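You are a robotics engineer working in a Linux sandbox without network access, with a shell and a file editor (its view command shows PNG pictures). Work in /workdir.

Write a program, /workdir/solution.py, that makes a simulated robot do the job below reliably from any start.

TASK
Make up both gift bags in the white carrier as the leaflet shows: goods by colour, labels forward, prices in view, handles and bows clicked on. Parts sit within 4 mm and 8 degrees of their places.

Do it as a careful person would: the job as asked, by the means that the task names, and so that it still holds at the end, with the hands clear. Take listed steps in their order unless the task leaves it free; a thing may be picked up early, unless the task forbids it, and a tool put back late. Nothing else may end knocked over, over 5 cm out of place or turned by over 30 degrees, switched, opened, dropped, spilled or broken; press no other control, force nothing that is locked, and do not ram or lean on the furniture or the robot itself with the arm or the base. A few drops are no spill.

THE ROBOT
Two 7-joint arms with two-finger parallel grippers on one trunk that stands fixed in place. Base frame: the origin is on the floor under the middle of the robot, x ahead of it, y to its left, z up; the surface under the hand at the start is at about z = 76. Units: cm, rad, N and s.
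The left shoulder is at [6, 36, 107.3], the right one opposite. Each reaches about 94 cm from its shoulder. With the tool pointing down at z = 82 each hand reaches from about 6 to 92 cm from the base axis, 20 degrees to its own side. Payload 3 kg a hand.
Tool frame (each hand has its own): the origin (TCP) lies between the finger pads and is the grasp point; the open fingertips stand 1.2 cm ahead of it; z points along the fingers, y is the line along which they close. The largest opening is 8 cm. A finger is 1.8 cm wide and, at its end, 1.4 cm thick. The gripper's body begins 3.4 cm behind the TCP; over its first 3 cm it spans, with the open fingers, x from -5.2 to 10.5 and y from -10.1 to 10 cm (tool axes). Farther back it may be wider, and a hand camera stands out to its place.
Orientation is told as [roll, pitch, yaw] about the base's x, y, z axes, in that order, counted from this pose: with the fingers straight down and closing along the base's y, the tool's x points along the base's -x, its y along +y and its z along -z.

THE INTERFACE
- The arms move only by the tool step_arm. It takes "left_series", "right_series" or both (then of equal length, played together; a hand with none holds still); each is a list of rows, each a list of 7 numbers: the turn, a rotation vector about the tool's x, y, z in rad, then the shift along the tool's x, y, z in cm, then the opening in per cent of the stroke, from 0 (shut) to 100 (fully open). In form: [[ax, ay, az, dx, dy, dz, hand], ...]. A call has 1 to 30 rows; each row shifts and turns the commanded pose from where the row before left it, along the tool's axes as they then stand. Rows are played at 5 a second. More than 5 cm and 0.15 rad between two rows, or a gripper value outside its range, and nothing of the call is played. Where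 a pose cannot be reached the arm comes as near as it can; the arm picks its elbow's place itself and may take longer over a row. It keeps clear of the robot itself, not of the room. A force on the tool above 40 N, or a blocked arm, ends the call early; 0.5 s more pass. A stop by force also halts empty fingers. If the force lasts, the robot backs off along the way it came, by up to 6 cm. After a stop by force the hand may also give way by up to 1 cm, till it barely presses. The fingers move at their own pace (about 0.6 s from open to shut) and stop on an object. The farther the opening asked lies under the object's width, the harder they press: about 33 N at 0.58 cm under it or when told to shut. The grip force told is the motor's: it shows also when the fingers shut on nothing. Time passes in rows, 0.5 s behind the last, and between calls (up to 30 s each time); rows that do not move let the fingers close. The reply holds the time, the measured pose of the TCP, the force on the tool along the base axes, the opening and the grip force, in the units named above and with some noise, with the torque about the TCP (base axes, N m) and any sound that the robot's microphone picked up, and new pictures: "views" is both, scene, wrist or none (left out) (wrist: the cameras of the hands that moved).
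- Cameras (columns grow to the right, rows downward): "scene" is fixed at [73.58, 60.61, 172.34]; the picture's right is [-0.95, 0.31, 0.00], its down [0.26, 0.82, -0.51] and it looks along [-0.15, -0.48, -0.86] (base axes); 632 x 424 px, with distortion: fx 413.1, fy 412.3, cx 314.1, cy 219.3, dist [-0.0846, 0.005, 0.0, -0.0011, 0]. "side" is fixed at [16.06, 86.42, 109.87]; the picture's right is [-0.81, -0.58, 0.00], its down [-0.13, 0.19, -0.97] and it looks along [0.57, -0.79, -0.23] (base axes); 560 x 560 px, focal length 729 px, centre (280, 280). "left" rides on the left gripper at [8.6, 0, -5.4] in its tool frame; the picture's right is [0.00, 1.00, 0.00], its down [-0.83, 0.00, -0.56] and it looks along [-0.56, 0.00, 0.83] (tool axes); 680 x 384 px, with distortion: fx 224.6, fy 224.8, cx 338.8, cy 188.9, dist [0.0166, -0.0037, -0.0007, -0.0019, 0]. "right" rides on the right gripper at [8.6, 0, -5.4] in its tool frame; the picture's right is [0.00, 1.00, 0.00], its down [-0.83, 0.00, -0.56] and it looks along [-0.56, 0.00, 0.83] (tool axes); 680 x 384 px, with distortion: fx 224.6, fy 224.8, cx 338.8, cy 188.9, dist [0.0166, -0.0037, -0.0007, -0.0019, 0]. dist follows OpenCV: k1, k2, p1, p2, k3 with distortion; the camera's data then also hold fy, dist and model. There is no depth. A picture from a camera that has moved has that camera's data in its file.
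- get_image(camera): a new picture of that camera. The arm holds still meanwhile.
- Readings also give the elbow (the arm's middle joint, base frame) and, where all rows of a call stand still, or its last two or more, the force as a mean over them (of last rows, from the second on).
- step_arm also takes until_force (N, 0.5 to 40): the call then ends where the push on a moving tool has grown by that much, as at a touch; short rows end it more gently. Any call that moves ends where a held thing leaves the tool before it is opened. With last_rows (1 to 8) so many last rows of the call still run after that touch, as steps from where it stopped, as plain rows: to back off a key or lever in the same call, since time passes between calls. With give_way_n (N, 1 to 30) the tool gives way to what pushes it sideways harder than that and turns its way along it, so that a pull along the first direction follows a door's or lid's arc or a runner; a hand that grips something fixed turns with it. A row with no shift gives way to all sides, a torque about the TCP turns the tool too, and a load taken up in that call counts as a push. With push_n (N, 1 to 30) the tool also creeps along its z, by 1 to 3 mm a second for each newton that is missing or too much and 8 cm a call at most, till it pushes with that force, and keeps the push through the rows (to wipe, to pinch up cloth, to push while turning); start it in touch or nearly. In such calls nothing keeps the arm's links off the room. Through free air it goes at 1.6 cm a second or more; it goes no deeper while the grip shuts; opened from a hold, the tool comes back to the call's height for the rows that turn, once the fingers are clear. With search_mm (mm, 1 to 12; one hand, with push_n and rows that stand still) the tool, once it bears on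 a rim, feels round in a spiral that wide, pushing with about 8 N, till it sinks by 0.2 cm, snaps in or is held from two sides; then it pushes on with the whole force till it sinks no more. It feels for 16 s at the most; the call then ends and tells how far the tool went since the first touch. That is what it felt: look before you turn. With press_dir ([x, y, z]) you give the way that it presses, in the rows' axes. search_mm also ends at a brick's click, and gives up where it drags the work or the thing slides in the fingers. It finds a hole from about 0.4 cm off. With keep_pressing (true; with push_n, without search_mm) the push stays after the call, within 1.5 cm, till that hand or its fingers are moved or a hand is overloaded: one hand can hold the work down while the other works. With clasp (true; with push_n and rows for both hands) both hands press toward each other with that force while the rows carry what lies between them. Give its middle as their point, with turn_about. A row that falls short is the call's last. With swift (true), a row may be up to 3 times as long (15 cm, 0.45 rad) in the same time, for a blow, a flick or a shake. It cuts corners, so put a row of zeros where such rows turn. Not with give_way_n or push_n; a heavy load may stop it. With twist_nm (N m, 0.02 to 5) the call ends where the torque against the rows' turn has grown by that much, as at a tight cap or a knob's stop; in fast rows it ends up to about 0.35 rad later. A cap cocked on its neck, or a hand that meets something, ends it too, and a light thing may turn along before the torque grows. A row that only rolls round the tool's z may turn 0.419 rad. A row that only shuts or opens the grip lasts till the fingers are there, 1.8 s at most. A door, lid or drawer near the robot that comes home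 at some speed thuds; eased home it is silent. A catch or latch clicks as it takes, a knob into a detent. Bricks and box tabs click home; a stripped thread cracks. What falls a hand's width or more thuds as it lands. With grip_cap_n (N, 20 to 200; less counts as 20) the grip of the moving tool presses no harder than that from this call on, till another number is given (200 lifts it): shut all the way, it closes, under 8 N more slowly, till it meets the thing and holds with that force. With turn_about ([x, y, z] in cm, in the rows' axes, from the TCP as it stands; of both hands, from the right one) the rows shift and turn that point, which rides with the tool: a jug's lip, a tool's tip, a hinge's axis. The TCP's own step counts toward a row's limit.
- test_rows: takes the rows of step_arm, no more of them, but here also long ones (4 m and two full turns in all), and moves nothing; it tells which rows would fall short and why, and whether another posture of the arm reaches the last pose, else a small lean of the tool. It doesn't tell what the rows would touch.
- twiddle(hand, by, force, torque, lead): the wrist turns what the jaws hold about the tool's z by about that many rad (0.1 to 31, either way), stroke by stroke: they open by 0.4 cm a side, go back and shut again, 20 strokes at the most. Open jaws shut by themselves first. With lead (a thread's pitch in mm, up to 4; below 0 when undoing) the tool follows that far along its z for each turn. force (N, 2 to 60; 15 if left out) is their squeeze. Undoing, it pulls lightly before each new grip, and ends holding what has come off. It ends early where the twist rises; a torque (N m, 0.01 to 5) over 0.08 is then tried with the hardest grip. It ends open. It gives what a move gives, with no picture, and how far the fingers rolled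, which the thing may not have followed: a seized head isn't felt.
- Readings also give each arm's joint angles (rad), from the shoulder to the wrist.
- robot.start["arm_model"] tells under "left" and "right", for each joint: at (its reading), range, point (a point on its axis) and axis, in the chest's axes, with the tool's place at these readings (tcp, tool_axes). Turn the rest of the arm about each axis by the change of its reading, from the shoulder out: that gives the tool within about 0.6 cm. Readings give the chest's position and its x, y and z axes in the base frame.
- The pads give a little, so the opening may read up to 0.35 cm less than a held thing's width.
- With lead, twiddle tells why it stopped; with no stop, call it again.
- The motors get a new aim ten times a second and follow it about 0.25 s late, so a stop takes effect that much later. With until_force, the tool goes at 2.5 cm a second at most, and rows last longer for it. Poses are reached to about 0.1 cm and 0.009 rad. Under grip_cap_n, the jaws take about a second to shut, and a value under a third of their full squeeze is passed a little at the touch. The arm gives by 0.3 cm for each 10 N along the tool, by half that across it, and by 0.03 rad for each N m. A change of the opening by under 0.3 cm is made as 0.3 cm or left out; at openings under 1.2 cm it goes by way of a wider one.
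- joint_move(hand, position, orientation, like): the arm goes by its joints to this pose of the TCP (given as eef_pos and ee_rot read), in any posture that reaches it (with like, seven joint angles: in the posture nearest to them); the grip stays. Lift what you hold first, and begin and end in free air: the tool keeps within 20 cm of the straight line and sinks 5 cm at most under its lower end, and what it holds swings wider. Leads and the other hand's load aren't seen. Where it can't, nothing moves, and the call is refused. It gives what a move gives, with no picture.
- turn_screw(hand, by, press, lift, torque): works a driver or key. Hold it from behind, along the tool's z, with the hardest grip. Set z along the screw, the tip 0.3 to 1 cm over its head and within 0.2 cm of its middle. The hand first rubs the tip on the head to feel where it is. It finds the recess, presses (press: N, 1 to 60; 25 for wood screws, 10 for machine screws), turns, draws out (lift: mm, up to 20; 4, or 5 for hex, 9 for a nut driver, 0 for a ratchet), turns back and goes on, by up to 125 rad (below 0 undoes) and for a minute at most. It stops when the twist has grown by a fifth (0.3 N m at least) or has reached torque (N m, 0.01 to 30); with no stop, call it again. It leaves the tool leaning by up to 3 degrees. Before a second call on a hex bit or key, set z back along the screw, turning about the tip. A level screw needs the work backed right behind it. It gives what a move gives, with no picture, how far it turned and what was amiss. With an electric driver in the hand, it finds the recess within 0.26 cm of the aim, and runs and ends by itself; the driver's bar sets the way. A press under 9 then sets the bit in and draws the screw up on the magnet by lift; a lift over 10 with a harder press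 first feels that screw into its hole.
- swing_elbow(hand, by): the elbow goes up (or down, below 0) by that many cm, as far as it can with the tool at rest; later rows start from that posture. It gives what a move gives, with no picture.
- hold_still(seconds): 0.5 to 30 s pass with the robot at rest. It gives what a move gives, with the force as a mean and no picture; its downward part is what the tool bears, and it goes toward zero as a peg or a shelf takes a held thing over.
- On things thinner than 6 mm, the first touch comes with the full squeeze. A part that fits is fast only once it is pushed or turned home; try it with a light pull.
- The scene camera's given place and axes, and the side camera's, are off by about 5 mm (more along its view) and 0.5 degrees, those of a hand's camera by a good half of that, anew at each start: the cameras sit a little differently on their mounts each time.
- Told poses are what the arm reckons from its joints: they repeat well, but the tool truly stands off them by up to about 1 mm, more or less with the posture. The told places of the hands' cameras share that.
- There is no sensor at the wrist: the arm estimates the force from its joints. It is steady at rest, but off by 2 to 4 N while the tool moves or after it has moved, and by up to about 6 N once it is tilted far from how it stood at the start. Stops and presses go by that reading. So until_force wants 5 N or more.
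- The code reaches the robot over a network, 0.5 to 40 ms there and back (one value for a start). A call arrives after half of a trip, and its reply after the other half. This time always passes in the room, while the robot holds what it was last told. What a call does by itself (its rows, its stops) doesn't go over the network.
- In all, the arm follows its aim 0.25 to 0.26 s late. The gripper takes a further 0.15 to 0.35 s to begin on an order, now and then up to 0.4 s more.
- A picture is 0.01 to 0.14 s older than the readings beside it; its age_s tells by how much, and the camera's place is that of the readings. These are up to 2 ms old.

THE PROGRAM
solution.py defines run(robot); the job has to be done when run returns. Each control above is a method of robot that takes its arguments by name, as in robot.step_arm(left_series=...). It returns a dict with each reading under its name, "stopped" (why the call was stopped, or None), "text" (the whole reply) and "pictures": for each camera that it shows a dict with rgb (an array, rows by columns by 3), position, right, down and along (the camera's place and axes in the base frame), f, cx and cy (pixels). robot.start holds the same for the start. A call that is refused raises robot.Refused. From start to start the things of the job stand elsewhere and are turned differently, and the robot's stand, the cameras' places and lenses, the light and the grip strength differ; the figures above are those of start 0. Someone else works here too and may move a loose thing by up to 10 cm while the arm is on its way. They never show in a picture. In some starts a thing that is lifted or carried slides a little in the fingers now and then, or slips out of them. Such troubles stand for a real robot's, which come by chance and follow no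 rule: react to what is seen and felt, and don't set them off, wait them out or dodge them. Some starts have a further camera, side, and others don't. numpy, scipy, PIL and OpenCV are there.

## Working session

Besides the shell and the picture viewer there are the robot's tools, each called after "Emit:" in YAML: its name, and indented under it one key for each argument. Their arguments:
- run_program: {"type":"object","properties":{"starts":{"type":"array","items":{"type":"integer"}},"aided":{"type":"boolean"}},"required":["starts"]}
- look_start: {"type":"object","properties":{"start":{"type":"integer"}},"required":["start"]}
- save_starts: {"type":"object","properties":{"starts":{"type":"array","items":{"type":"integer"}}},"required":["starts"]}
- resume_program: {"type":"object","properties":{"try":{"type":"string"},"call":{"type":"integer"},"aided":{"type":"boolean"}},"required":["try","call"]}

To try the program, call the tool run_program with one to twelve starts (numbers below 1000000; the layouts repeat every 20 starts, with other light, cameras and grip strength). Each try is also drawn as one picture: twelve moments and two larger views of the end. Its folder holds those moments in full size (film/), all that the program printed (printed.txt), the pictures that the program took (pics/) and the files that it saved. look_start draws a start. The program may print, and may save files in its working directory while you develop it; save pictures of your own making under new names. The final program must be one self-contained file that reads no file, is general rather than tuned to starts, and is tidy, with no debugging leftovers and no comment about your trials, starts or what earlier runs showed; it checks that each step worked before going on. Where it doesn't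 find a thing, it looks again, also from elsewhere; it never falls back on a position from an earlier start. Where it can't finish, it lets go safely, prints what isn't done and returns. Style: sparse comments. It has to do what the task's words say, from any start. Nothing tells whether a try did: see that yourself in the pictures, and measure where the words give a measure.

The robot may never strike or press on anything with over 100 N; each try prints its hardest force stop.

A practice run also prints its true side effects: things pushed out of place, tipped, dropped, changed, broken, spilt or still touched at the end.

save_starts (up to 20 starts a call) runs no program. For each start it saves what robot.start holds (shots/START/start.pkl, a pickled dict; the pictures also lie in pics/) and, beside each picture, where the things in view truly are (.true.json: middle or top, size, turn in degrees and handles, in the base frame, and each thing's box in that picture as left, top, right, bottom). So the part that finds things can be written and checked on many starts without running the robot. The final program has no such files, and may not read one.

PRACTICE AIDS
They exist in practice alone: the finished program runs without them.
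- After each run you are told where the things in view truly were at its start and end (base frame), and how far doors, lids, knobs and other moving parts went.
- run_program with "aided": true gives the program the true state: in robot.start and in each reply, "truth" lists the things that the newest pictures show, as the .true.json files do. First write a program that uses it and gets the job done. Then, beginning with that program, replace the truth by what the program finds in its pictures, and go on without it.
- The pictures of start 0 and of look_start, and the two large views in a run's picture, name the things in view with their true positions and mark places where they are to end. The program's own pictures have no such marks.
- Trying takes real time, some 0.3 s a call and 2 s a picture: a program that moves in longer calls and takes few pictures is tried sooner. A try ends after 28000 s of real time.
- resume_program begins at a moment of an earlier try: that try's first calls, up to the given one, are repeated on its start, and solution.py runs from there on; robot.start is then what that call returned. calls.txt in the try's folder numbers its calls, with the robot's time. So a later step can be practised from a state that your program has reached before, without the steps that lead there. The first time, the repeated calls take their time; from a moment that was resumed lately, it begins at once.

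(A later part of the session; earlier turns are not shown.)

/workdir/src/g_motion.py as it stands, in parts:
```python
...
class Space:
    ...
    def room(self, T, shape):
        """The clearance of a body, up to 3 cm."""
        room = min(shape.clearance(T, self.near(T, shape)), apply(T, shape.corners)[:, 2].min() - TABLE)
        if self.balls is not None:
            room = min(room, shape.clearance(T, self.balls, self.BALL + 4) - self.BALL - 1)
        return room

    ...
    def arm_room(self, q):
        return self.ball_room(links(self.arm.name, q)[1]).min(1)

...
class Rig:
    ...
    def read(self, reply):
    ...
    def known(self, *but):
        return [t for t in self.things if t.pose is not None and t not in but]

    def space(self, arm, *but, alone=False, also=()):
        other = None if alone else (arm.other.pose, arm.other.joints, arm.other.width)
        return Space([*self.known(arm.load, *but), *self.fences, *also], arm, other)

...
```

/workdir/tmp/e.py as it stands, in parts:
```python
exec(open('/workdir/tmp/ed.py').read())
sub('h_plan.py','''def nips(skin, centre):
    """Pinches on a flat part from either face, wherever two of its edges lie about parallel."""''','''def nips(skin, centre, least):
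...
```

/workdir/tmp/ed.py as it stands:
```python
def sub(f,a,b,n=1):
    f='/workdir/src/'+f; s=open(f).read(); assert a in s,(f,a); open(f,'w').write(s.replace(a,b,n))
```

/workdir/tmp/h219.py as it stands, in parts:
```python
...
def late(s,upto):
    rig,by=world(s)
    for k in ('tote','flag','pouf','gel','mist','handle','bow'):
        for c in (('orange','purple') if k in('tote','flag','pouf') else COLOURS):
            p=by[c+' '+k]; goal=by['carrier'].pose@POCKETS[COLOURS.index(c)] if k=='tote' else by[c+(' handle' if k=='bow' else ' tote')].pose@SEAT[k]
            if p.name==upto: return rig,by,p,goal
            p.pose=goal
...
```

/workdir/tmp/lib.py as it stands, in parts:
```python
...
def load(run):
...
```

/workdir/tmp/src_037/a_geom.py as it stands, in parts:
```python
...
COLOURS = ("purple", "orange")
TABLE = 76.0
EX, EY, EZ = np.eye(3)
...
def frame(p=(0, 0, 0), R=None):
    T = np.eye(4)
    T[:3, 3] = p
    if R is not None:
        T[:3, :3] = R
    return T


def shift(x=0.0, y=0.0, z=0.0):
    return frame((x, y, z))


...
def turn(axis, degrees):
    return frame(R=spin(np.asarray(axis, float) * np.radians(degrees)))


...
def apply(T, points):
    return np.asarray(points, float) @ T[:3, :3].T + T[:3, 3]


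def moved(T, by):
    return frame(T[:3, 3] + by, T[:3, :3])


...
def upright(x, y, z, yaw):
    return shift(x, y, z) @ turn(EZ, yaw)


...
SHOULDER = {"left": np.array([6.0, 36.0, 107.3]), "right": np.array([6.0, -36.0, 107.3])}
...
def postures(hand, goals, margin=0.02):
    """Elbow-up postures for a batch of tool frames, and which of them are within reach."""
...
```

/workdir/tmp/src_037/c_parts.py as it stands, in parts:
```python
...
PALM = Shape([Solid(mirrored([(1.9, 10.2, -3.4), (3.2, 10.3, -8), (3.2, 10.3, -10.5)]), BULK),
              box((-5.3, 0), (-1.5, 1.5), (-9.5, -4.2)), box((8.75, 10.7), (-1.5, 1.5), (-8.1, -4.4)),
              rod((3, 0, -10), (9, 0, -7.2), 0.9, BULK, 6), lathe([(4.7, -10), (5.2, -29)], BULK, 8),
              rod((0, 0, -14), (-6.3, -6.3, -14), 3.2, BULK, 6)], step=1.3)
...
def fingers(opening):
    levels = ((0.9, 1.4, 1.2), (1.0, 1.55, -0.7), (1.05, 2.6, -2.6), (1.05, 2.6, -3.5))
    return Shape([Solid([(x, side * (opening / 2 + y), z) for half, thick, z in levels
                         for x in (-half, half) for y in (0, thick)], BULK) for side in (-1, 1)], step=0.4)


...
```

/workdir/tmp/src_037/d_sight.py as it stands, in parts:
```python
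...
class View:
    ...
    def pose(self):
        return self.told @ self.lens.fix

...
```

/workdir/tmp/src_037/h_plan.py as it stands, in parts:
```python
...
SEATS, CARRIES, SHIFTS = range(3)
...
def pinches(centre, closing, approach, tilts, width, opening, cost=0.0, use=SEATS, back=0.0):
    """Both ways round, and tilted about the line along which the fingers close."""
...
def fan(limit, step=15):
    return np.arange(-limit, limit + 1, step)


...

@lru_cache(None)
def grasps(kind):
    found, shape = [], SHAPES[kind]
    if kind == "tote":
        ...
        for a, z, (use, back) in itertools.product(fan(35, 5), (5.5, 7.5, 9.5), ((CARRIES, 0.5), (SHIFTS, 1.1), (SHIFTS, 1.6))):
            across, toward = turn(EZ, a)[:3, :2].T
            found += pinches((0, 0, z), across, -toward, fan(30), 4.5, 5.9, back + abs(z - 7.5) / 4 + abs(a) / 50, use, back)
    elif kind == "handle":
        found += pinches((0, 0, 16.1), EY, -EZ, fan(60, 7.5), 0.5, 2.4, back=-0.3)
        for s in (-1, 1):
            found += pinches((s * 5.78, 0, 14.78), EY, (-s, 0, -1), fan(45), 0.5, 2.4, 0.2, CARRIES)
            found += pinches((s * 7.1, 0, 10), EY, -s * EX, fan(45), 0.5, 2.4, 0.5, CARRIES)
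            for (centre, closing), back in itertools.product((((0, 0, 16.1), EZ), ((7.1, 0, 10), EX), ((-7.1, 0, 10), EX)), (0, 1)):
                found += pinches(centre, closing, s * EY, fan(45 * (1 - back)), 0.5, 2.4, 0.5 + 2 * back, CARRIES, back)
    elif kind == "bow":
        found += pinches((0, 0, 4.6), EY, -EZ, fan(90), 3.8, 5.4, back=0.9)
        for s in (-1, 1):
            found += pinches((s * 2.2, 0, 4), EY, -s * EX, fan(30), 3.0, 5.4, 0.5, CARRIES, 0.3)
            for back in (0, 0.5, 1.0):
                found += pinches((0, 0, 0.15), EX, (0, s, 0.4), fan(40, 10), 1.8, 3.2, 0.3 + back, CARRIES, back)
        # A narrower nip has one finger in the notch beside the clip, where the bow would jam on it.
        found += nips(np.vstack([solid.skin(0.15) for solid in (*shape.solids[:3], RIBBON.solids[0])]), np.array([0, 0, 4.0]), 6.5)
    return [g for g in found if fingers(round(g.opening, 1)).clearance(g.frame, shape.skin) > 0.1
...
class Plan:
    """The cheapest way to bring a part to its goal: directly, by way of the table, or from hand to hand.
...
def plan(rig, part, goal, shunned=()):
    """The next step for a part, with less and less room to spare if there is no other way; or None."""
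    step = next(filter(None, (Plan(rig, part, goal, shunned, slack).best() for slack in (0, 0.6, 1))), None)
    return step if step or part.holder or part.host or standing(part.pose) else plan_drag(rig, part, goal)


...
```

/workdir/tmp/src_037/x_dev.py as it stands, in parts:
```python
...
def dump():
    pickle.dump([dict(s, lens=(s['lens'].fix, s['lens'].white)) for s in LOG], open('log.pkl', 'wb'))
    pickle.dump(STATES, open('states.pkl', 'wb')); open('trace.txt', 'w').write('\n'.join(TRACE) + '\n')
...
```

View /workdir/tmp/o.png

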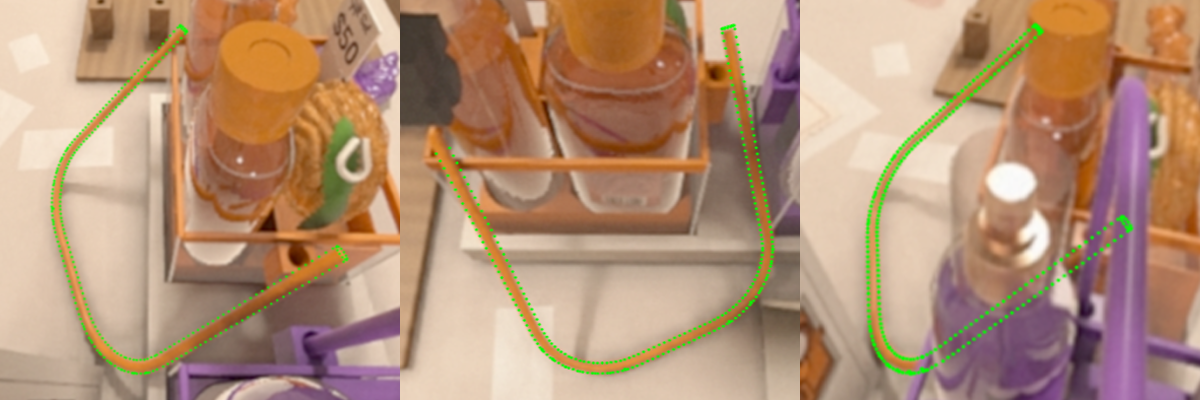

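```bash
cd /workdir && nproc && cat src/b_shapes.py | sed -n 1,140p
```

```text
2


# ---------------------------------------------------------------- shapes

TINT, PLAIN, BULK, CLEAR = range(4)


class Solid:
    """A convex piece. Its look: in the bag's colour, with plain edges, merely opaque, or see-through."""

    def __init__(self, corners, look):
        self.hull, self.look = ConvexHull(np.asarray(corners, float)), look
        self.corners = self.hull.points[self.hull.vertices]
        self.planes = self.hull.equations[np.unique(self.hull.equations.round(3) + 0.0, axis=0, return_index=True)[1]]

    def skin(self, step):
        points = []
        for a, b, c in self.hull.points[self.hull.simplices]:
            n = int(max(np.linalg.norm(b - a), np.linalg.norm(c - a), np.linalg.norm(c - b)) / step * 1.5) + 1
            i, j = np.nonzero(np.add.outer(np.arange(n + 1), np.arange(n + 1)) <= n)
            points.append(a + np.outer(i / n, b - a) + np.outer(j / n, c - a))
        return thin(np.vstack([self.corners] + points), step)

    def edges(self):
        normals = self.hull.equations[:, :3]
        return [edge(*self.hull.points[np.delete(face, k)], normals[i], normals[j], self.look)
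                for i, face in enumerate(self.hull.simplices) for k, j in enumerate(self.hull.neighbors[i])
                if j > i and normals[i] @ normals[j] < 0.9999]


def thin(points, step):
    return points[np.sort(np.unique(np.floor(points / step + 0.37), axis=0, return_index=True)[1])]


def edge(a, b, one, other, look):
    """Rows of point, tangent, both face normals and look along a straight edge."""
    n = max(1, round(np.linalg.norm(b - a) / 0.35))
    return np.c_[a + np.outer((np.arange(n) + 0.5) / n, b - a), np.tile(np.r_[unit(b - a), one, other, look], (n, 1))]


def mark(corners, normal, look=TINT):
    """The closed outline of a hole or a print on a face."""
    corners = np.asarray(corners, float)
    return np.vstack([edge(a, b, normal, normal, look) for a, b in zip(corners, np.roll(corners, -1, 0))])


def ring(x, y, z, r, sides=32, squash=1.0):
    a = (np.arange(sides) + 0.5) * 2 * np.pi / sides
    return np.c_[x + r * np.cos(a), y + r * squash * np.sin(a), np.full(sides, z)]


def box(xs, ys, zs, look=BULK):
    return Solid(list(itertools.product(xs, ys, zs)), look)


def lathe(profile, look, sides=32, squash=1.0):
    return Solid(np.vstack([ring(0, 0, z, r, sides, squash) for r, z in profile]), look)


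def rod(a, b, r, look, sides=12):
    along = unit(np.subtract(b, a))
    across = unit(np.cross(along, EY if abs(along[1]) < 0.9 else EX))
    circle = ring(0, 0, 0, r, sides) @ np.array([across, np.cross(along, across), along])
    return Solid(np.vstack([circle + a, circle + b]), look)


class Shape:
    """A rigid body made of convex pieces, with the marks and prints that it bears."""

    def __init__(self, solids, marks=(), prints=(), step=0.6):
        self.solids, self.prints = solids, prints
        self.planes, self.firsts = self.stack(solids)
        self.opaque = self.stack([s for s in solids if s.look != CLEAR])
        self.corners = np.vstack([s.corners for s in solids])
        self.low, self.high = self.corners.min(0), self.corners.max(0)
        self.middle, self.radius = (self.low + self.high) / 2, np.linalg.norm(self.high - self.low) / 2
        skin = np.vstack([s.skin(step) for s in solids])
        self.skin = skin[self.gap(skin) > -0.05]
        edges = np.vstack([np.zeros((0, 13))] + [e for s in solids if s.look < BULK for e in s.edges()])
        point, one, other = edges[:, :3], edges[:, 6:9], edges[:, 9:12]
        bare = np.minimum(self.gap(point + 0.04 * (one - 0.5 * other), self.opaque),
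                          self.gap(point + 0.04 * (other - 0.5 * one), self.opaque)) > 0
        self.edges = np.vstack([edges[bare], *marks])

    @staticmethod
    def stack(solids):
        return np.vstack([s.planes for s in solids]), np.cumsum([0] + [len(s.planes) for s in solids[:-1]])

    def gap(self, points, pieces=None):
        """How far points lie outside (never overstated); below zero inside."""
        planes, firsts = pieces or (self.planes, self.firsts)
        return np.maximum.reduceat(points @ planes[:, :3].T + planes[:, 3], firsts, 1).min(1)

    def clearance(self, T, points, limit=3.0):
        """The least gap, up to the limit, between points and this body at frame T."""
        local = (points - T[:3, 3]) @ T[:3, :3]
        local = local[((local > self.low - limit) & (local < self.high + limit)).all(1)]
        return min(limit, self.gap(local).min()) if len(local) else limit

    def hides(self, T, eye, points, grow):
        """Which points this body at frame T screens from the eye."""
        eye, points = (eye - T[:3, 3]) @ T[:3, :3], (points - T[:3, 3]) @ T[:3, :3]
        rays = points - eye
        nearest = np.clip(rays @ (self.middle - eye) / (rays ** 2).sum(1), 0, 1)[:, None] * rays + eye
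        hidden = np.linalg.norm(nearest - self.middle, axis=1) < self.radius + grow
        if hidden.any():
            planes, firsts = self.opaque
            a = planes[:, :3] @ eye + planes[:, 3] - grow
            b = points[hidden] @ planes[:, :3].T + planes[:, 3] - grow
            t = a / np.where(np.abs(a - b) < 1e-9, 1e-9, a - b)
            enter = np.where(a > 0, np.where(b < 0, t, 9), 0)
            leave = np.where((a <= 0) & (b > 0), t, 1)
            hidden[hidden] = (np.maximum.reduceat(enter, firsts, 1) < np.minimum.reduceat(leave, firsts, 1)).any(1)
        return hidden


def flat(y, lean=0.0):
    """A face toward the front, as a map from (u, v) to points and normals."""
    R = turn(EX, -lean)[:3, :3]
    return lambda u, v: (np.stack([u, 0 * u + y, v], -1) @ R.T, np.broadcast_to(-R[:, 1], (*u.shape, 3)))


def wrapped(a, b):
    """The wall of an upright oval bottle, with u running round it from the front (from the back if a, b < 0)."""
    angles = np.linspace(-np.pi, np.pi, 361)
    arc = np.cumsum(np.hypot(a * np.cos(angles), b * np.sin(angles))) * np.pi / 180

    def surface(u, v):
        t = np.interp(u, arc - arc[180], angles)
        return np.stack([a * np.sin(t), -b * np.cos(t), v], -1), unit(np.stack([b * np.sin(t), -a * np.cos(t), 0 * t], -1))
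    return surface


def stripes(image, size):
    """What changes from top to bottom in a picture; glints on a bottle run the other way and drop out."""
    return image - cv2.blur(image, (1, size))


class Print:
    """A pattern on a part's surface; it is centred on u = 0, and its top row lies at v = top."""
```

```bash
cd /workdir && cat > tmp/hdrop.py <<'EOF'
# hdrop.py make LAYOUTS -> tmp/hdropS.pkl ; hdrop.py test LAYOUTS
import sys
ARG=sys.argv[1:]; sys.argv=sys.argv[:1]
exec(open('tmp/h219.py').read())
arc=[(2.6+4.5*np.cos(a),0,11.6+4.5*np.sin(a)) for a in np.linspace(0,np.pi/2,16)]
half=np.vstack([np.linspace((7.1,0,0),(7.1,0,11.2),26),arc,np.linspace((2.2,0,16.1),(0.2,0,16.1),5)]); LINE=np.vstack([half,half*(-1,1,1)]); COM=LINE.mean(0)
def fall(T,tree,rng):
    R,c=T[:3,:3],apply(T,COM); L=LINE-COM
    for size in [0.35]*260+[0.15]*60:
        st=rng.normal(size=(24,6))*size; st[:,2]-=0.5*size; st[:,:2]*=0.6
        Rs=Rotation.from_rotvec(0.12*st[:,3:]).as_matrix()@R; cs=c+st[:,:3]
        P=(Rs@L.T).transpose(0,2,1)+cs[:,None]
        ok=(P[...,2].min(1)>TABLE+0.25)&(cs[:,2]<c[2]-0.25*np.linalg.norm(st[:,:2],axis=1))
        if ok.any():
            i=np.nonzero(ok)[0]; i=i[tree.query(P[i],distance_upper_bound=1)[0].min(1)>0.42]
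            if len(i): i=i[cs[i,2].argmin()]; R,c=Rs[i],cs[i]
    return frame(c-R@COM,R)
if ARG[0]=='make':
  for s in map(int,ARG[1:]):
    out=[]; rng=np.random.default_rng(s)
    for col in COLOURS:
        rig,by,p,goal=late(s,col+' handle'); tree=cKDTree(np.vstack([apply(t.pose,t.shape.skin) for t in rig.known(p)]))
        n=0
        while n<6:
            f=rng.random()**1.5*0.8; xy=p.pose[:2,3]*(1-f)+f*goal[:2,3]+rng.normal(size=2)*3.5
            T=upright(*xy,TABLE+32,-90+rng.normal()*30)@turn(EX,rng.normal()*35)@turn(EY,rng.normal()*15)@frame(-COM)
            if tree.query(apply(T,LINE))[0].min()<0.6: continue
            T=fall(T,tree,rng)
            if apply(T,COM)[0]<rig.brink+1: continue
            n+=1; out.append((col,T))
    pickle.dump(out,open(f'tmp/hdrop{s}.pkl','wb')); print(s,[(int(apply(T,COM)[2]-TABLE),int(np.degrees(np.arccos(abs(T[2,1]))))) for _,T in out],flush=True)
else:
  tot={}
  for s in map(int,ARG[1:]):
    txt=[]; t0=time.time()
    cases=pickle.load(open(f'tmp/hdrop{s}.pkl','rb'))+[('orange',pickle.load(open('tmp/h219.pkl','rb')))]*(s==19)
    for n,(col,T) in enumerate(cases):
        rig,by,p,goal=late(s,col+' handle'); p.pose=T; st=plan(rig,p,goal); r='none' if st is None else st.action; tot[r]=tot.get(r,0)+1
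        if r in('none','drag'): txt.append('%d:%s%d(%d,%d,%d|%d)'%(n,r,np.isfinite(Plan(rig,p,goal,(),1).now).sum(),*(apply(T,COM)-TABLE*EZ),np.degrees(np.arccos(abs(T[2,1])))))
    print(s,'%.0fs'%(time.time()-t0),by['carrier'].pose[:2,3].round(),' '.join(txt),flush=True)
  print(tot)
EOF
export OMP_NUM_THREADS=1 OPENBLAS_NUM_THREADS=1; (time python tmp/hdrop.py make 0 1 2 3 4 5 6 7 8 9) > tmp/a.txt 2>&1 & python tmp/hdrop.py make 10 11 12 13 14 15 16 17 18 19 > tmp/b.txt 2>&1; wait; cat tmp/a.txt tmp/b.txt
```

```text
0 [(6, 50), (1, 0), (1, 0), (1, 0), (1, 0), (10, 83), (0, 3), (1, 3), (1, 3), (0, 5), (5, 32), (1, 0)]
1 [(3, 15), (6, 39), (1, 0), (9, 67), (1, 0), (1, 0), (0, 3), (0, 5), (1, 0), (8, 52), (1, 0), (10, 80)]
2 [(1, 0), (12, 79), (9, 72), (12, 88), (3, 17), (10, 62), (3, 17), (3, 16), (11, 60), (1, 0), (0, 2), (6, 39)]
3 [(1, 0), (1, 0), (0, 3), (5, 44), (10, 82), (1, 0), (7, 34), (1, 0), (2, 7), (3, 14), (1, 6), (3, 16)]
4 [(6, 52), (1, 0), (8, 42), (2, 6), (9, 63), (5, 42), (1, 0), (1, 0), (1, 0), (2, 14), (1, 0), (1, 0)]
5 [(10, 5), (2, 10), (6, 34), (9, 48), (12, 49), (1, 0), (1, 10), (3, 16), (6, 39), (0, 3), (1, 1), (0, 3)]
6 [(11, 70), (11, 81), (1, 0), (1, 0), (1, 0), (7, 37), (5, 1), (1, 0), (1, 0), (6, 45), (0, 4), (1, 1)]
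7 [(1, 0), (1, 0), (11, 82), (9, 68), (15, 52), (9, 61), (1, 0), (1, 0), (0, 3), (1, 2), (1, 5), (6, 49)]
8 [(4, 15), (9, 83), (2, 8), (6, 38), (2, 10), (7, 47), (1, 0), (0, 3), (2, 17), (9, 54), (0, 5), (1, 3)]
9 [(7, 50), (3, 17), (10, 77), (1, 2), (1, 0), (14, 32), (1, 0), (1, 0), (3, 17), (1, 0), (6, 58), (1, 0)]

real	0m26.706s
user	0m23.907s
sys	0m0.325s
10 [(13, 77), (5, 48), (6, 40), (1, 5), (1, 0), (2, 4), (3, 12), (0, 3), (2, 8), (1, 3), (7, 43), (1, 0)]
11 [(10, 86), (2, 7), (8, 35), (6, 39), (1, 10), (0, 3), (13, 84), (0, 3), (9, 67), (1, 0), (1, 1), (2, 19)]
12 [(1, 2), (10, 4), (1, 0), (3, 13), (16, 22), (8, 47), (2, 12), (10, 88), (6, 39), (4, 19), (0, 3), (9, 68)]
13 [(5, 52), (5, 29), (10, 87), (10, 87), (1, 0), (9, 52), (2, 20), (1, 0), (3, 17), (0, 3), (9, 78), (1, 1)]
14 [(0, 3), (9, 74), (1, 0), (0, 3), (11, 82), (1, 0), (2, 20), (4, 23), (6, 39), (10, 81), (1, 3), (1, 0)]
15 [(6, 39), (7, 48), (1, 0), (10, 59), (15, 34), (6, 41), (1, 0), (0, 4), (9, 55), (2, 18), (7, 38), (3, 16)]
16 [(8, 54), (3, 16), (7, 38), (10, 79), (7, 48), (11, 80), (1, 0), (3, 17), (0, 3), (3, 15), (10, 78), (1, 0)]
17 [(10, 3), (6, 41), (1, 2), (11, 88), (10, 37), (5, 50), (4, 37), (1, 0), (0, 3), (0, 5), (5, 22), (0, 3)]
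18 [(6, 34), (7, 42), (12, 89), (1, 0), (1, 0), (7, 29), (1, 4), (0, 5), (1, 4), (10, 83), (7, 52), (10, 70)]
19 [(0, 3), (8, 51), (6, 34), (10, 89), (15, 76), (1, 0), (1, 0), (7, 43), (1, 0), (3, 17), (12, 29), (0, 3)]
```

```bash
cd /workdir && export OMP_NUM_THREADS=1 OPENBLAS_NUM_THREADS=1; (timeout 560 python tmp/hdrop.py test 0 1 2 3 4 5 6 7 8 9) > tmp/a.txt 2>&1 & timeout 560 python tmp/hdrop.py test 19 10 11 12 13 14 15 16 17 18 > tmp/b.txt 2>&1; wait; cat tmp/a.txt tmp/b.txt
```

```text
0 20s [72. -1.] 0:none0(72,-19,6|50) 1:none0(78,-28,1|0) 6:drag0(88,-26,0|3) 7:drag0(83,-22,1|3) 9:none0(82,-24,0|5) 10:none0(85,-11,5|32)
1 11s [74. -1.] 3:none0(80,-5,9|67) 7:none0(84,-25,0|5) 8:none0(82,-36,1|0)
2 12s [79.  4.] 4:none0(90,-20,3|17) 5:none0(83,-7,10|62) 6:drag0(96,-25,3|17) 7:drag0(89,-26,3|16) 10:none0(98,-25,0|2)
3 11s [78.  4.] 0:drag0(75,-23,1|0) 1:none0(85,-14,1|0) 3:drag0(81,-10,5|44) 10:none0(88,-17,1|6)
4 14s [72. -1.] 0:none0(75,2,6|52) 3:none0(78,-23,2|6) 4:none0(66,-9,9|63) 5:none0(80,-17,5|42) 9:drag0(83,-23,2|14) 10:none0(86,-36,1|0)
5 13s [69. -6.] 3:none0(74,-11,9|48) 5:none0(77,-42,1|0) 6:none0(81,-24,1|10) 9:none0(86,-34,0|3) 11:none0(86,-27,0|3)
6 11s [74.  9.] 2:drag0(77,-24,1|0) 4:none0(79,-20,1|0) 10:none0(82,-11,0|4) 11:drag0(86,-24,1|1)
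7 14s [79. -1.] 0:none0(89,-37,1|0) 4:drag0(81,-10,15|52) 5:none0(83,0,9|61) 6:none0(86,-25,1|0) 7:none0(87,-29,1|0) 8:none0(97,-28,0|3) 9:none0(86,-27,1|2) 10:drag0(82,-31,1|5)
8 13s [79.  4.] 2:drag0(87,-19,2|8) 4:none10(82,-27,2|10) 5:none0(88,4,7|47) 7:none0(95,-27,0|3) 10:none0(93,-25,0|5) 11:none0(89,-21,1|3)
9 12s [74. -1.] 0:none0(77,-9,7|50) 1:none0(87,-19,3|17) 3:none0(77,-26,1|2) 4:none0(82,-36,1|0) 7:drag0(82,-36,1|0)
{'none': 39, 'pass': 59, 'seat': 9, 'drag': 13}
19 13s [69.  9.] 0:none0(78,-13,0|3) 5:none0(67,-18,1|0) 11:none0(83,-13,0|3) 12:none0(76,3,4|46)
10 8s [78. -0.] 1:none0(83,-12,5|48) 7:none0(92,-25,0|3) 9:none0(93,-28,1|3) 10:none0(81,-15,7|43)
11 10s [71.  4.] 4:none0(71,-8,1|10) 5:none0(87,-12,0|3) 10:drag0(87,-26,1|1)
12 8s [77.  4.] 0:none0(89,-23,1|2) 2:none0(89,-33,1|0) 5:none0(81,-9,8|47) 10:none0(89,-20,0|3)
13 14s [73.  4.] 1:none0(85,-4,5|29) 3:none0(88,-31,10|87) 4:none0(83,-33,1|0) 6:drag0(88,-27,2|20) 8:drag0(87,-19,3|17) 9:drag0(80,-20,0|3) 11:none0(86,-23,1|1)
14 14s [ 80. -10.] 0:none0(79,-24,0|3) 2:none0(85,-39,1|0) 3:none0(94,-27,0|3) 6:none0(90,-30,2|20) 10:none0(92,-48,1|3) 11:drag0(89,-38,1|0)
15 12s [66.  6.] 1:none0(74,1,7|48) 7:none0(90,-28,0|4) 9:drag0(75,-17,2|18) 10:none0(70,-9,7|38)
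16 10s [ 79. -11.] 0:none0(83,-24,8|54) 4:none0(82,-19,7|48) 7:drag0(89,-34,3|17) 8:none0(95,-42,0|3) 9:drag0(90,-32,3|15)
17 11s [74. -6.] 0:none0(77,-13,10|3) 1:none0(82,-24,6|41) 2:none0(81,-31,1|2) 5:none0(81,-12,5|50) 6:none0(86,-12,4|37) 7:drag0(84,-35,1|0) 9:none0(87,-32,0|5)
18 11s [ 74. -11.] 3:none0(84,-41,1|0) 4:none0(78,-37,1|0) 7:none0(88,-43,0|5) 8:none0(90,-37,1|4)
{'none': 39, 'pass': 61, 'seat': 12, 'drag': 9}
```

```bash
cd /workdir && export OMP_NUM_THREADS=1 OPENBLAS_NUM_THREADS=1; python tmp/plan.py handle 0 1 2 3 4 5 6 7 8 9 10 11 12 13 14 15 16 17 18 19 > tmp/handle_before.txt; cat tmp/handle_before.txt; python - <<'EOF'
exec(open('tmp/ed.py').read())
sub('h_plan.py', '''@lru_cache(None)
def grasps(kind):
''', '''def rod_pinches(centre, outward):
    """Pinches on the square rod of a fallen handle: from its edge, and from its faces, also with just a corner of the pads."""
    found = pinches(centre, EY, -outward, fan(80, 20), 0.5, 2.0, 1.5, CARRIES)
    for face in (EY, -EY):
        for grasp in pinches(centre, outward, face, fan(60, 20), 0.5, 2.0, 1.5, CARRIES):
            corner = grasp.frame[:3, :3] @ (0.9 * np.sign(grasp.frame[:3, 0].round(3) @ face), 0, 1.2)
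            found += [grasp, grasp._replace(frame=moved(grasp.frame, 0.3 * face - corner), cost=grasp.cost + 2)]
    return found


@lru_cache(None)
def grasps(kind):
''')
sub('h_plan.py', '''            for (centre, closing), back in itertools.product((((0, 0, 16.1), EZ), ((7.1, 0, 10), EX), ((-7.1, 0, 10), EX)), (0, 1)):
                found += pinches(centre, closing, s * EY, fan(45 * (1 - back)), 0.5, 2.4, 0.5 + 2 * back, CARRIES, back)
''', '''            for centre, closing in (((0, 0, 16.1), EZ), ((7.1, 0, 10), EX), ((-7.1, 0, 10), EX)):
                found += pinches(centre, closing, s * EY, fan(45), 0.5, 2.4, 0.5, CARRIES)
        for angle, drop in [(a, 0) for a in fan(66, 22)] + list(itertools.product((-90, 90), (1, 4, 7, 10))):
            outward = turn(EY, angle)[:3, 2]
            found += rod_pinches((2.6 * np.sign(angle), 0, 11.6 - drop) + 4.5 * outward, outward)
''')
EOF
(timeout 500 python tmp/hdrop.py test 0 1 2 3 4 5 6 7 8 9) > tmp/a.txt 2>&1 & timeout 500 python tmp/hdrop.py test 19 10 11 12 13 14 15 16 17 18 > tmp/b.txt 2>&1; wait; cat tmp/a.txt tmp/b.txt
```

```text
0 1s e55 p.ha R(1.4 w0.5) o.ha R(1.5 w0.5)
1 1s e55 p.ha R(1.6 w0.5) o.ha R(1.5 w0.5)
2 1s e60 p.ha R(5.6 w0.5)>L45 o.ha R(9.9 w0.5)>L90>R23
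3 2s e59 p.ha R(12.2 w0.5)>L90>R52 o.ha R(9.6 w0.5)>L90>R15
4 1s e55 p.ha R(1.1 w0.5) o.ha R(9.6 w0.5)>L90>R0
5 1s e50 p.ha R(0.7 w0.5) o.ha R(0.7 w0.5)
6 1s e55 p.ha R(5.0 w0.5) o.ha R(9.7 w0.5)>L90>R15
7 2s e59 p.ha R(10.3 w0.5)>L60>R52 o.ha R(9.7 w0.5)>L90>R23
8 1s e59 p.ha R(5.6 w0.5)>L45 o.ha R(9.9 w0.5)>L90>R23
9 0s e55 p.ha R(1.6 w0.5) o.ha R(1.5 w0.5)
10 2s e59 p.ha R(11.1 w0.5)>L90>R45 o.ha R(9.7 w0.5)>L90>R15
11 1s e55 p.ha R(1.8 w0.5) o.ha R(1.5 w0.5)
12 1s e59 p.ha R(10.7 w0.5)>L45>R52 o.ha R(9.7 w0.5)>L90>R15
13 1s e55 p.ha R(2.1 w0.5) o.ha R(9.6 w0.5)>L90>R0
14 1s e59 p.ha R(9.3 w0.5)>L90>R38 o.ha R(9.6 w0.5)>L90>R8
15 1s e50 p.ha R(1.0 w0.5) o.ha R(0.7 w0.5)
16 1s e59 p.ha R(9.1 w0.5)>L90>R30 o.ha R(9.5 w0.5)>L90>R0
17 0s e54 p.ha R(1.1 w0.5) o.ha R(1.3 w0.5)
18 1s e55 p.ha R(0.8 w0.5) o.ha R(9.6 w0.5)>L90>R0
19 1s e50 p.ha R(1.9 w0.5) o.ha R(0.7 w0.5)
0 20s [72. -1.] 10:none0(85,-11,5|32)
1 10s [74. -1.] 
2 15s [79.  4.] 4:none0(90,-20,3|17) 10:none0(98,-25,0|2)
3 12s [78.  4.] 1:none0(85,-14,1|0) 3:drag0(81,-10,5|44)
4 12s [72. -1.] 0:none0(75,2,6|52)
5 11s [69. -6.] 
6 10s [74.  9.] 
7 11s [79. -1.] 5:none0(83,0,9|61)
8 17s [79.  4.] 2:drag0(87,-19,2|8) 4:none74(82,-27,2|10) 5:none0(88,4,7|47) 7:none0(95,-27,0|3) 10:none0(93,-25,0|5)
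9 12s [74. -1.] 0:none0(77,-9,7|50) 1:none0(87,-19,3|17)
{'pass': 97, 'seat': 9, 'none': 12, 'drag': 2}
19 16s [69.  9.] 0:none0(78,-13,0|3) 12:none0(76,3,4|46)
10 11s [78. -0.] 1:none0(83,-12,5|48)
11 13s [71.  4.] 4:none0(71,-8,1|10) 5:none0(87,-12,0|3)
12 12s [77.  4.] 0:none0(89,-23,1|2)
13 12s [73.  4.] 1:none0(85,-4,5|29)
14 13s [ 80. -10.] 0:none0(79,-24,0|3) 3:none0(94,-27,0|3) 6:drag0(90,-30,2|20)
15 15s [66.  6.] 1:none0(74,1,7|48)
16 13s [ 79. -11.] 0:none0(83,-24,8|54) 4:none0(82,-19,7|48) 8:none0(95,-42,0|3)
17 11s [74. -6.] 2:none0(81,-31,1|2) 5:none0(81,-12,5|50) 6:none0(86,-12,4|37)
18 13s [ 74. -11.] 7:none0(88,-43,0|5) 8:none0(90,-37,1|4)
{'none': 18, 'pass': 90, 'seat': 12, 'drag': 1}
```

```bash
cd /workdir && grep -n "rod_pinches" -A8 src/h_plan.py | head -40; grep -n "def nip" -A8 src/k_work.py
cat > tmp/hwhy.py <<'EOF'
import sys
A=sys.argv[1:]; sys.argv=sys.argv[:1]
exec(open('tmp/h219.py').read())
for a in A:
    s,n=map(int,a.split(':')); col,T=(pickle.load(open(f'tmp/hdrop{s}.pkl','rb'))+[('orange',pickle.load(open('tmp/h219.pkl','rb')))])[n]
    rig,by,p,goal=late(s,col+' handle'); p.pose=T; G=grasps('handle'); print(a,col,apply(T,[(7.1,0,0),(7.1,0,11.6),(0,0,16.1),(-7.1,0,11.6),(-7.1,0,0)]).round().tolist(),len(G))
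    for arm in rig.arms:
        sp=rig.space(arm,p,alone=True); tools=T@np.array([g.frame for g in G]); out=[]
        idx=np.nonzero((np.linalg.norm(tools[:,:3,3]-20.7*tools[:,:3,2]-SHOULDER[arm.name],axis=1)<81)&(tools[:,2,2]<0.3))[0]
        if not len(idx): print('  ',arm.name,'nothing in reach'); continue
        tl=tools[idx]; sol=[postures(arm.name,X,0.02) for X in (shift(0,0,5.5)@tl,tl@shift(0,0,-6),tl)]
        ok=np.all([m for q,m in sol],0); ar=np.min([sp.arm_room(q) for q,m in sol],0)
        for i,o,r in zip(idx,ok,ar):
            if o:
                X=tools[i]; tips=min(sp.room(X@shift(0,0,-d),fingers(round(G[i].opening,1))) for d in (0,2,4)); palm=min(sp.room(Y,PALM) for Y in [X@shift(0,0,-d) for d in (0,3,6)]+[moved(X,(0,0,f*5.5)) for f in (.5,1)])
                out.append((min(r+.5,tips+.18,palm-.1),'arm %.1f tips %.2f palm %.1f'%(r,tips,palm),G[i].frame[:3,3].round(1),X[:3,2].round(2)))
        print('  ',arm.name,len(idx),ok.sum()); [print('      ',*o[1:]) for o in sorted(out,key=lambda o:-o[0])[:3]]
EOF
python tmp/hwhy.py 19:12 19:0 11:4 17:2 9:0 4:0 15:1 0:10 3:1 14:0 16:0
```

```text
49:def rod_pinches(centre, outward):
50-    """Pinches on the square rod of a fallen handle: from its edge, and from its faces, also with just a corner of the pads."""
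51-    found = pinches(centre, EY, -outward, fan(80, 20), 0.5, 2.0, 1.5, CARRIES)
52-    for face in (EY, -EY):
53-        for grasp in pinches(centre, outward, face, fan(60, 20), 0.5, 2.0, 1.5, CARRIES):
54-            corner = grasp.frame[:3, :3] @ (0.9 * np.sign(grasp.frame[:3, 0].round(3) @ face), 0, 1.2)
55-            found += [grasp, grasp._replace(frame=moved(grasp.frame, 0.3 * face - corner), cost=grasp.cost + 2)]
56-    return found
57-
--
101:            found += rod_pinches((2.6 * np.sign(angle), 0, 11.6 - drop) + 4.5 * outward, outward)
102-    elif kind == "bow":
103-        found += pinches((0, 0, 4.6), EY, -EZ, fan(90), 3.8, 5.4, back=0.9)
104-        for s in (-1, 1):
105-            found += pinches((s * 2.2, 0, 4), EY, -s * EX, fan(30), 3.0, 5.4, 0.5, CARRIES, 0.3)
106-            for back in (0, 0.5, 1.0):
107-                found += pinches((0, 0, 0.15), EX, (0, s, 0.4), fan(40, 10), 1.8, 3.2, 0.3 + back, CARRIES, back)
108-        # A narrower nip has one finger in the notch beside the clip, where the bow would jam on it.
109-        found += nips(np.vstack([solid.skin(0.15) for solid in (*shape.solids[:3], RIBBON.solids[0])]), np.array([0, 0, 4.0]), 6.5)
87:    def nip(self, arm, grasp):
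88-        """Closes the jaws on a bow's edges till they press lightly; squeezed hard, it would twist and jam on a finger."""
89-        for opening in np.arange(grasp.width - 1, 3.4, -0.5):
90-            self.rig.set_jaws(arm, opening)
91-            self.rig.play(arm, [], 2)
92-            if arm.squeeze > 2.5:
93-                return
94-
95-    def take(self, arm, part, grasp):
19:12 orange [[68.0, 8.0, 88.0], [75.0, 11.0, 79.0], [81.0, 6.0, 76.0], [81.0, -2.0, 79.0], [74.0, -5.0, 88.0]] 962
   left 178 120
       arm 16.4 tips -0.84 palm -1.1 [-7.1  0.   1.6] [ 0.55  0.43 -0.71]
       arm 16.4 tips -0.84 palm -1.5 [-7.1  0.   1.6] [ 0.55  0.43 -0.71]
       arm 17.6 tips -0.58 palm -1.7 [7.1 0.  1.6] [ 0.69  0.12 -0.71]
   right 123 53
       arm 4.7 tips -0.58 palm -0.1 [-7.1  0.   4.6] [ 0.09  0.88 -0.47]
       arm 4.7 tips -0.58 palm 0.2 [-7.1  0.   4.6] [ 0.09  0.88 -0.47]
       arm 10.1 tips -0.84 palm 0.3 [-7.1  0.   1.6] [-0.17  0.95 -0.25]
19:0 purple [[77.0, -26.0, 77.0], [71.0, -16.0, 77.0], [75.0, -8.0, 77.0], [84.0, -9.0, 76.0], [89.0, -19.0, 76.0]] 962
   left 190 101
       arm -2.4 tips -0.88 palm -2.5 [ 7.1  1.1 10.2] [ 0.11 -0.33 -0.94]
       arm -3.1 tips -0.88 palm -1.8 [ 7.1  1.1 10.2] [ 0.11 -0.33 -0.94]
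       arm -3.2 tips -0.98 palm -2.9 [ 0.   0.  16.1] [ 0.25  0.13 -0.96]
   right 322 242
       arm 4.1 tips -0.92 palm -0.8 [ 7.1  0.9 10.6] [-0.06 -0.03 -1.  ]
       arm 3.7 tips -0.89 palm -0.8 [ 7.1  0.  10. ] [-0.06 -0.03 -1.  ]
       arm 3.7 tips -0.89 palm -0.8 [ 7.1  0.  10. ] [-0.06 -0.03 -1.  ]
11:4 purple [[65.0, 2.0, 79.0], [64.0, -10.0, 79.0], [71.0, -15.0, 78.0], [78.0, -11.0, 76.0], [79.0, 1.0, 76.0]] 962
   left 199 151
       arm 2.0 tips -0.98 palm -2.2 [ 4.8 -1.1 15.6] [ 0.68 -0.36 -0.64]
       arm 2.0 tips -0.98 palm -2.2 [ 4.8 -1.1 15.6] [ 0.68 -0.36 -0.64]
       arm 2.9 tips -0.19 palm -2.7 [ 0.6 -1.1 16.1] [ 0.76 -0.04 -0.65]
   right 401 287
       arm 8.6 tips -0.38 palm -0.2 [ 6.5 -1.1 14. ] [-0.39  0.82 -0.42]
       arm 10.2 tips -0.91 palm -1.0 [ 7.1 -1.1 11.2] [-0.04  0.88 -0.48]
       arm 13.4 tips -0.62 palm -1.4 [ 6.7 -1.2 13.5] [-0.36  0.62 -0.7 ]
17:2 purple [[91.0, -38.0, 77.0], [80.0, -38.0, 77.0], [75.0, -32.0, 77.0], [79.0, -24.0, 77.0], [91.0, -24.0, 76.0]] 962
   left 26 0
   right 398 283
       arm 12.8 tips 0.29 palm 0.0 [ 6.   1.1 14.5] [ 0.21 -0.26 -0.94]
       arm 12.9 tips 0.23 palm -0.0 [ 7.1  1.1 10.2] [ 0.3  -0.01 -0.95]
       arm 4.9 tips 0.12 palm -0.1 [7.1 1.1 7.2] [ 0.3  -0.01 -0.95]
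9:0 purple [[84.0, -17.0, 76.0], [77.0, -17.0, 85.0], [74.0, -10.0, 89.0], [77.0, -3.0, 85.0], [84.0, -3.0, 76.0]] 962
   left 194 150
       arm 12.4 tips -0.75 palm -0.5 [-5.7  0.  14.8] [ 0.58 -0.41 -0.7 ]
       arm 14.4 tips -0.75 palm 0.0 [-4.3  0.  15.8] [ 0.59 -0.37 -0.71]
       arm 13.5 tips -0.75 palm 0.3 [-4.3  0.  15.8] [ 0.59 -0.37 -0.71]
   right 275 201
       arm 11.6 tips -0.66 palm -0.0 [ 6.7  0.  13.4] [ 0.58  0.44 -0.69]
       arm 11.6 tips -0.66 palm -0.0 [ 6.7  0.  13.4] [ 0.58  0.44 -0.69]
       arm 13.6 tips -0.69 palm -0.4 [ 5.8  0.  14.8] [ 0.56  0.5  -0.66]
4:0 purple [[67.0, -4.0, 77.0], [78.0, -1.0, 76.0], [82.0, 4.0, 82.0], [77.0, 7.0, 88.0], [65.0, 5.0, 88.0]] 962
   left 157 129
       arm 18.2 tips 0.33 palm -0.4 [-6.7  0.  13.4] [ 0.05 -0.62 -0.79]
       arm 5.0 tips 1.59 palm -0.4 [-5.8  0.  14.8] [-0.14 -0.64 -0.76]
       arm 14.9 tips -0.77 palm 0.3 [-7.1 -1.1  1. ] [ 0.77  0.56 -0.31]
   right 204 162
       arm 12.0 tips -0.80 palm 2.5 [-7.1  0.   1.6] [ 0.99  0.09 -0.14]
       arm 12.3 tips -0.80 palm 2.5 [-7.1  0.   1.6] [ 0.99  0.09 -0.14]
       arm 16.1 tips -0.80 palm 2.1 [-7.1  0.   1.6] [ 0.91 -0.13 -0.4 ]
15:1 purple [[74.0, -8.0, 76.0], [80.0, -4.0, 85.0], [78.0, 4.0, 88.0], [72.0, 8.0, 85.0], [66.0, 4.0, 76.0]] 962
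   left 386 303
       arm 0.1 tips 3.00 palm -0.8 [ 6.5 -1.1 14. ] [ 0.08 -0.38 -0.92]
       arm 0.3 tips 3.00 palm -1.0 [ 6.7  0.  13.4] [ 0.3  -0.12 -0.95]
       arm 0.3 tips 3.00 palm -1.0 [ 6.7  0.  13.4] [ 0.3  -0.12 -0.95]
   right 340 246
       arm 0.8 tips 3.00 palm -0.3 [ 7.1  0.  10. ] [ 0.05  0.03 -1.  ]
       arm 0.5 tips 3.00 palm -0.6 [ 7.1  0.  10.6] [ 0.12  0.08 -0.99]
       arm -1.2 tips 1.49 palm -0.9 [-5.7  0.  14.8] [-0.04  0.53 -0.85]
0:10 orange [[76.0, -17.0, 76.0], [86.0, -18.0, 83.0], [91.0, -12.0, 85.0], [88.0, -4.0, 83.0], [78.0, -3.0, 76.0]] 962
   left 121 40
       arm -0.2 tips -0.97 palm -2.9 [ 7.1 -1.1  2. ] [ 0.79 -0.08 -0.6 ]
       arm 1.0 tips -0.98 palm -2.9 [ 7.1 -1.2  1.5] [ 0.95 -0.1  -0.3 ]
       arm -3.3 tips -0.97 palm -2.9 [-7.1 -0.9  4.6] [ 0.54 -0.05 -0.84]
   right 290 198
       arm 1.3 tips 3.00 palm -0.5 [ 0.6 -1.1 16.1] [ 0.36  0.83 -0.42]
       arm -0.6 tips 3.00 palm -0.6 [ 7.1 -1.1 10.2] [ 0.22 -0.02 -0.98]
       arm -1.0 tips 1.88 palm -0.7 [7.1 0.  7.6] [ 0.22 -0.02 -0.98]
3:1 purple [[84.0, -3.0, 77.0], [92.0, -11.0, 77.0], [90.0, -20.0, 77.0], [81.0, -21.0, 77.0], [73.0, -13.0, 77.0]] 962
   left 49 27
       arm -2.0 tips -1.03 palm -2.9 [-7.1  1.1  1. ] [ 0.59 -0.64 -0.49]
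       arm -3.0 tips -0.95 palm -2.9 [-7.1  0.   1.6] [ 0.59 -0.64 -0.49]
       arm 2.6 tips -1.01 palm -2.9 [-7.1  0.   1.6] [ 0.44 -0.48 -0.76]
   right 195 132
       arm 3.7 tips -0.60 palm 0.2 [-6.7  0.9 13.4] [-0.   -0.01 -1.  ]
       arm 3.9 tips -0.65 palm -0.4 [-7.1  0.  10. ] [-0.18  0.18 -0.97]
       arm 3.9 tips -0.65 palm -0.4 [-7.1  0.  10. ] [-0.18  0.18 -0.97]
14:0 purple [[72.0, -15.0, 76.0], [72.0, -27.0, 77.0], [79.0, -31.0, 77.0], [86.0, -27.0, 77.0], [86.0, -15.0, 76.0]] 962
   left 55 15
       arm 0.7 tips -1.13 palm -2.9 [7.1 0.  1.6] [-0.02 -0.69 -0.72]
       arm 0.0 tips -0.99 palm -2.9 [ 7.1 -1.1  1. ] [-0.02 -0.89 -0.45]
       arm -0.2 tips -1.02 palm -2.9 [7.1 0.  1.6] [-0.02 -0.89 -0.45]
   right 357 248
       arm 12.0 tips -0.59 palm -0.9 [ 7.1 -1.2 10.7] [ 0.02  0.59 -0.8 ]
       arm 12.0 tips -0.59 palm -0.9 [ 7.1 -1.2 10.7] [ 0.02  0.59 -0.8 ]
       arm 1.4 tips 0.20 palm -1.4 [-5.7 -1.2 14.9] [ 0.47  0.39 -0.79]
16:0 purple [[92.0, -26.0, 76.0], [82.0, -30.0, 80.0], [78.0, -27.0, 86.0], [81.0, -21.0, 90.0], [92.0, -17.0, 87.0]] 962
   left 33 0
   right 310 189
       arm 16.0 tips -0.33 palm 1.1 [ 6.   1.1 14.5] [-0.21  0.56 -0.8 ]
       arm 15.8 tips -0.35 palm -0.0 [ 5.7  0.  14.8] [-0.21  0.56 -0.8 ]
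       arm 15.8 tips -0.35 palm 0.4 [ 5.7  0.  14.8] [-0.21  0.56 -0.8 ]
```

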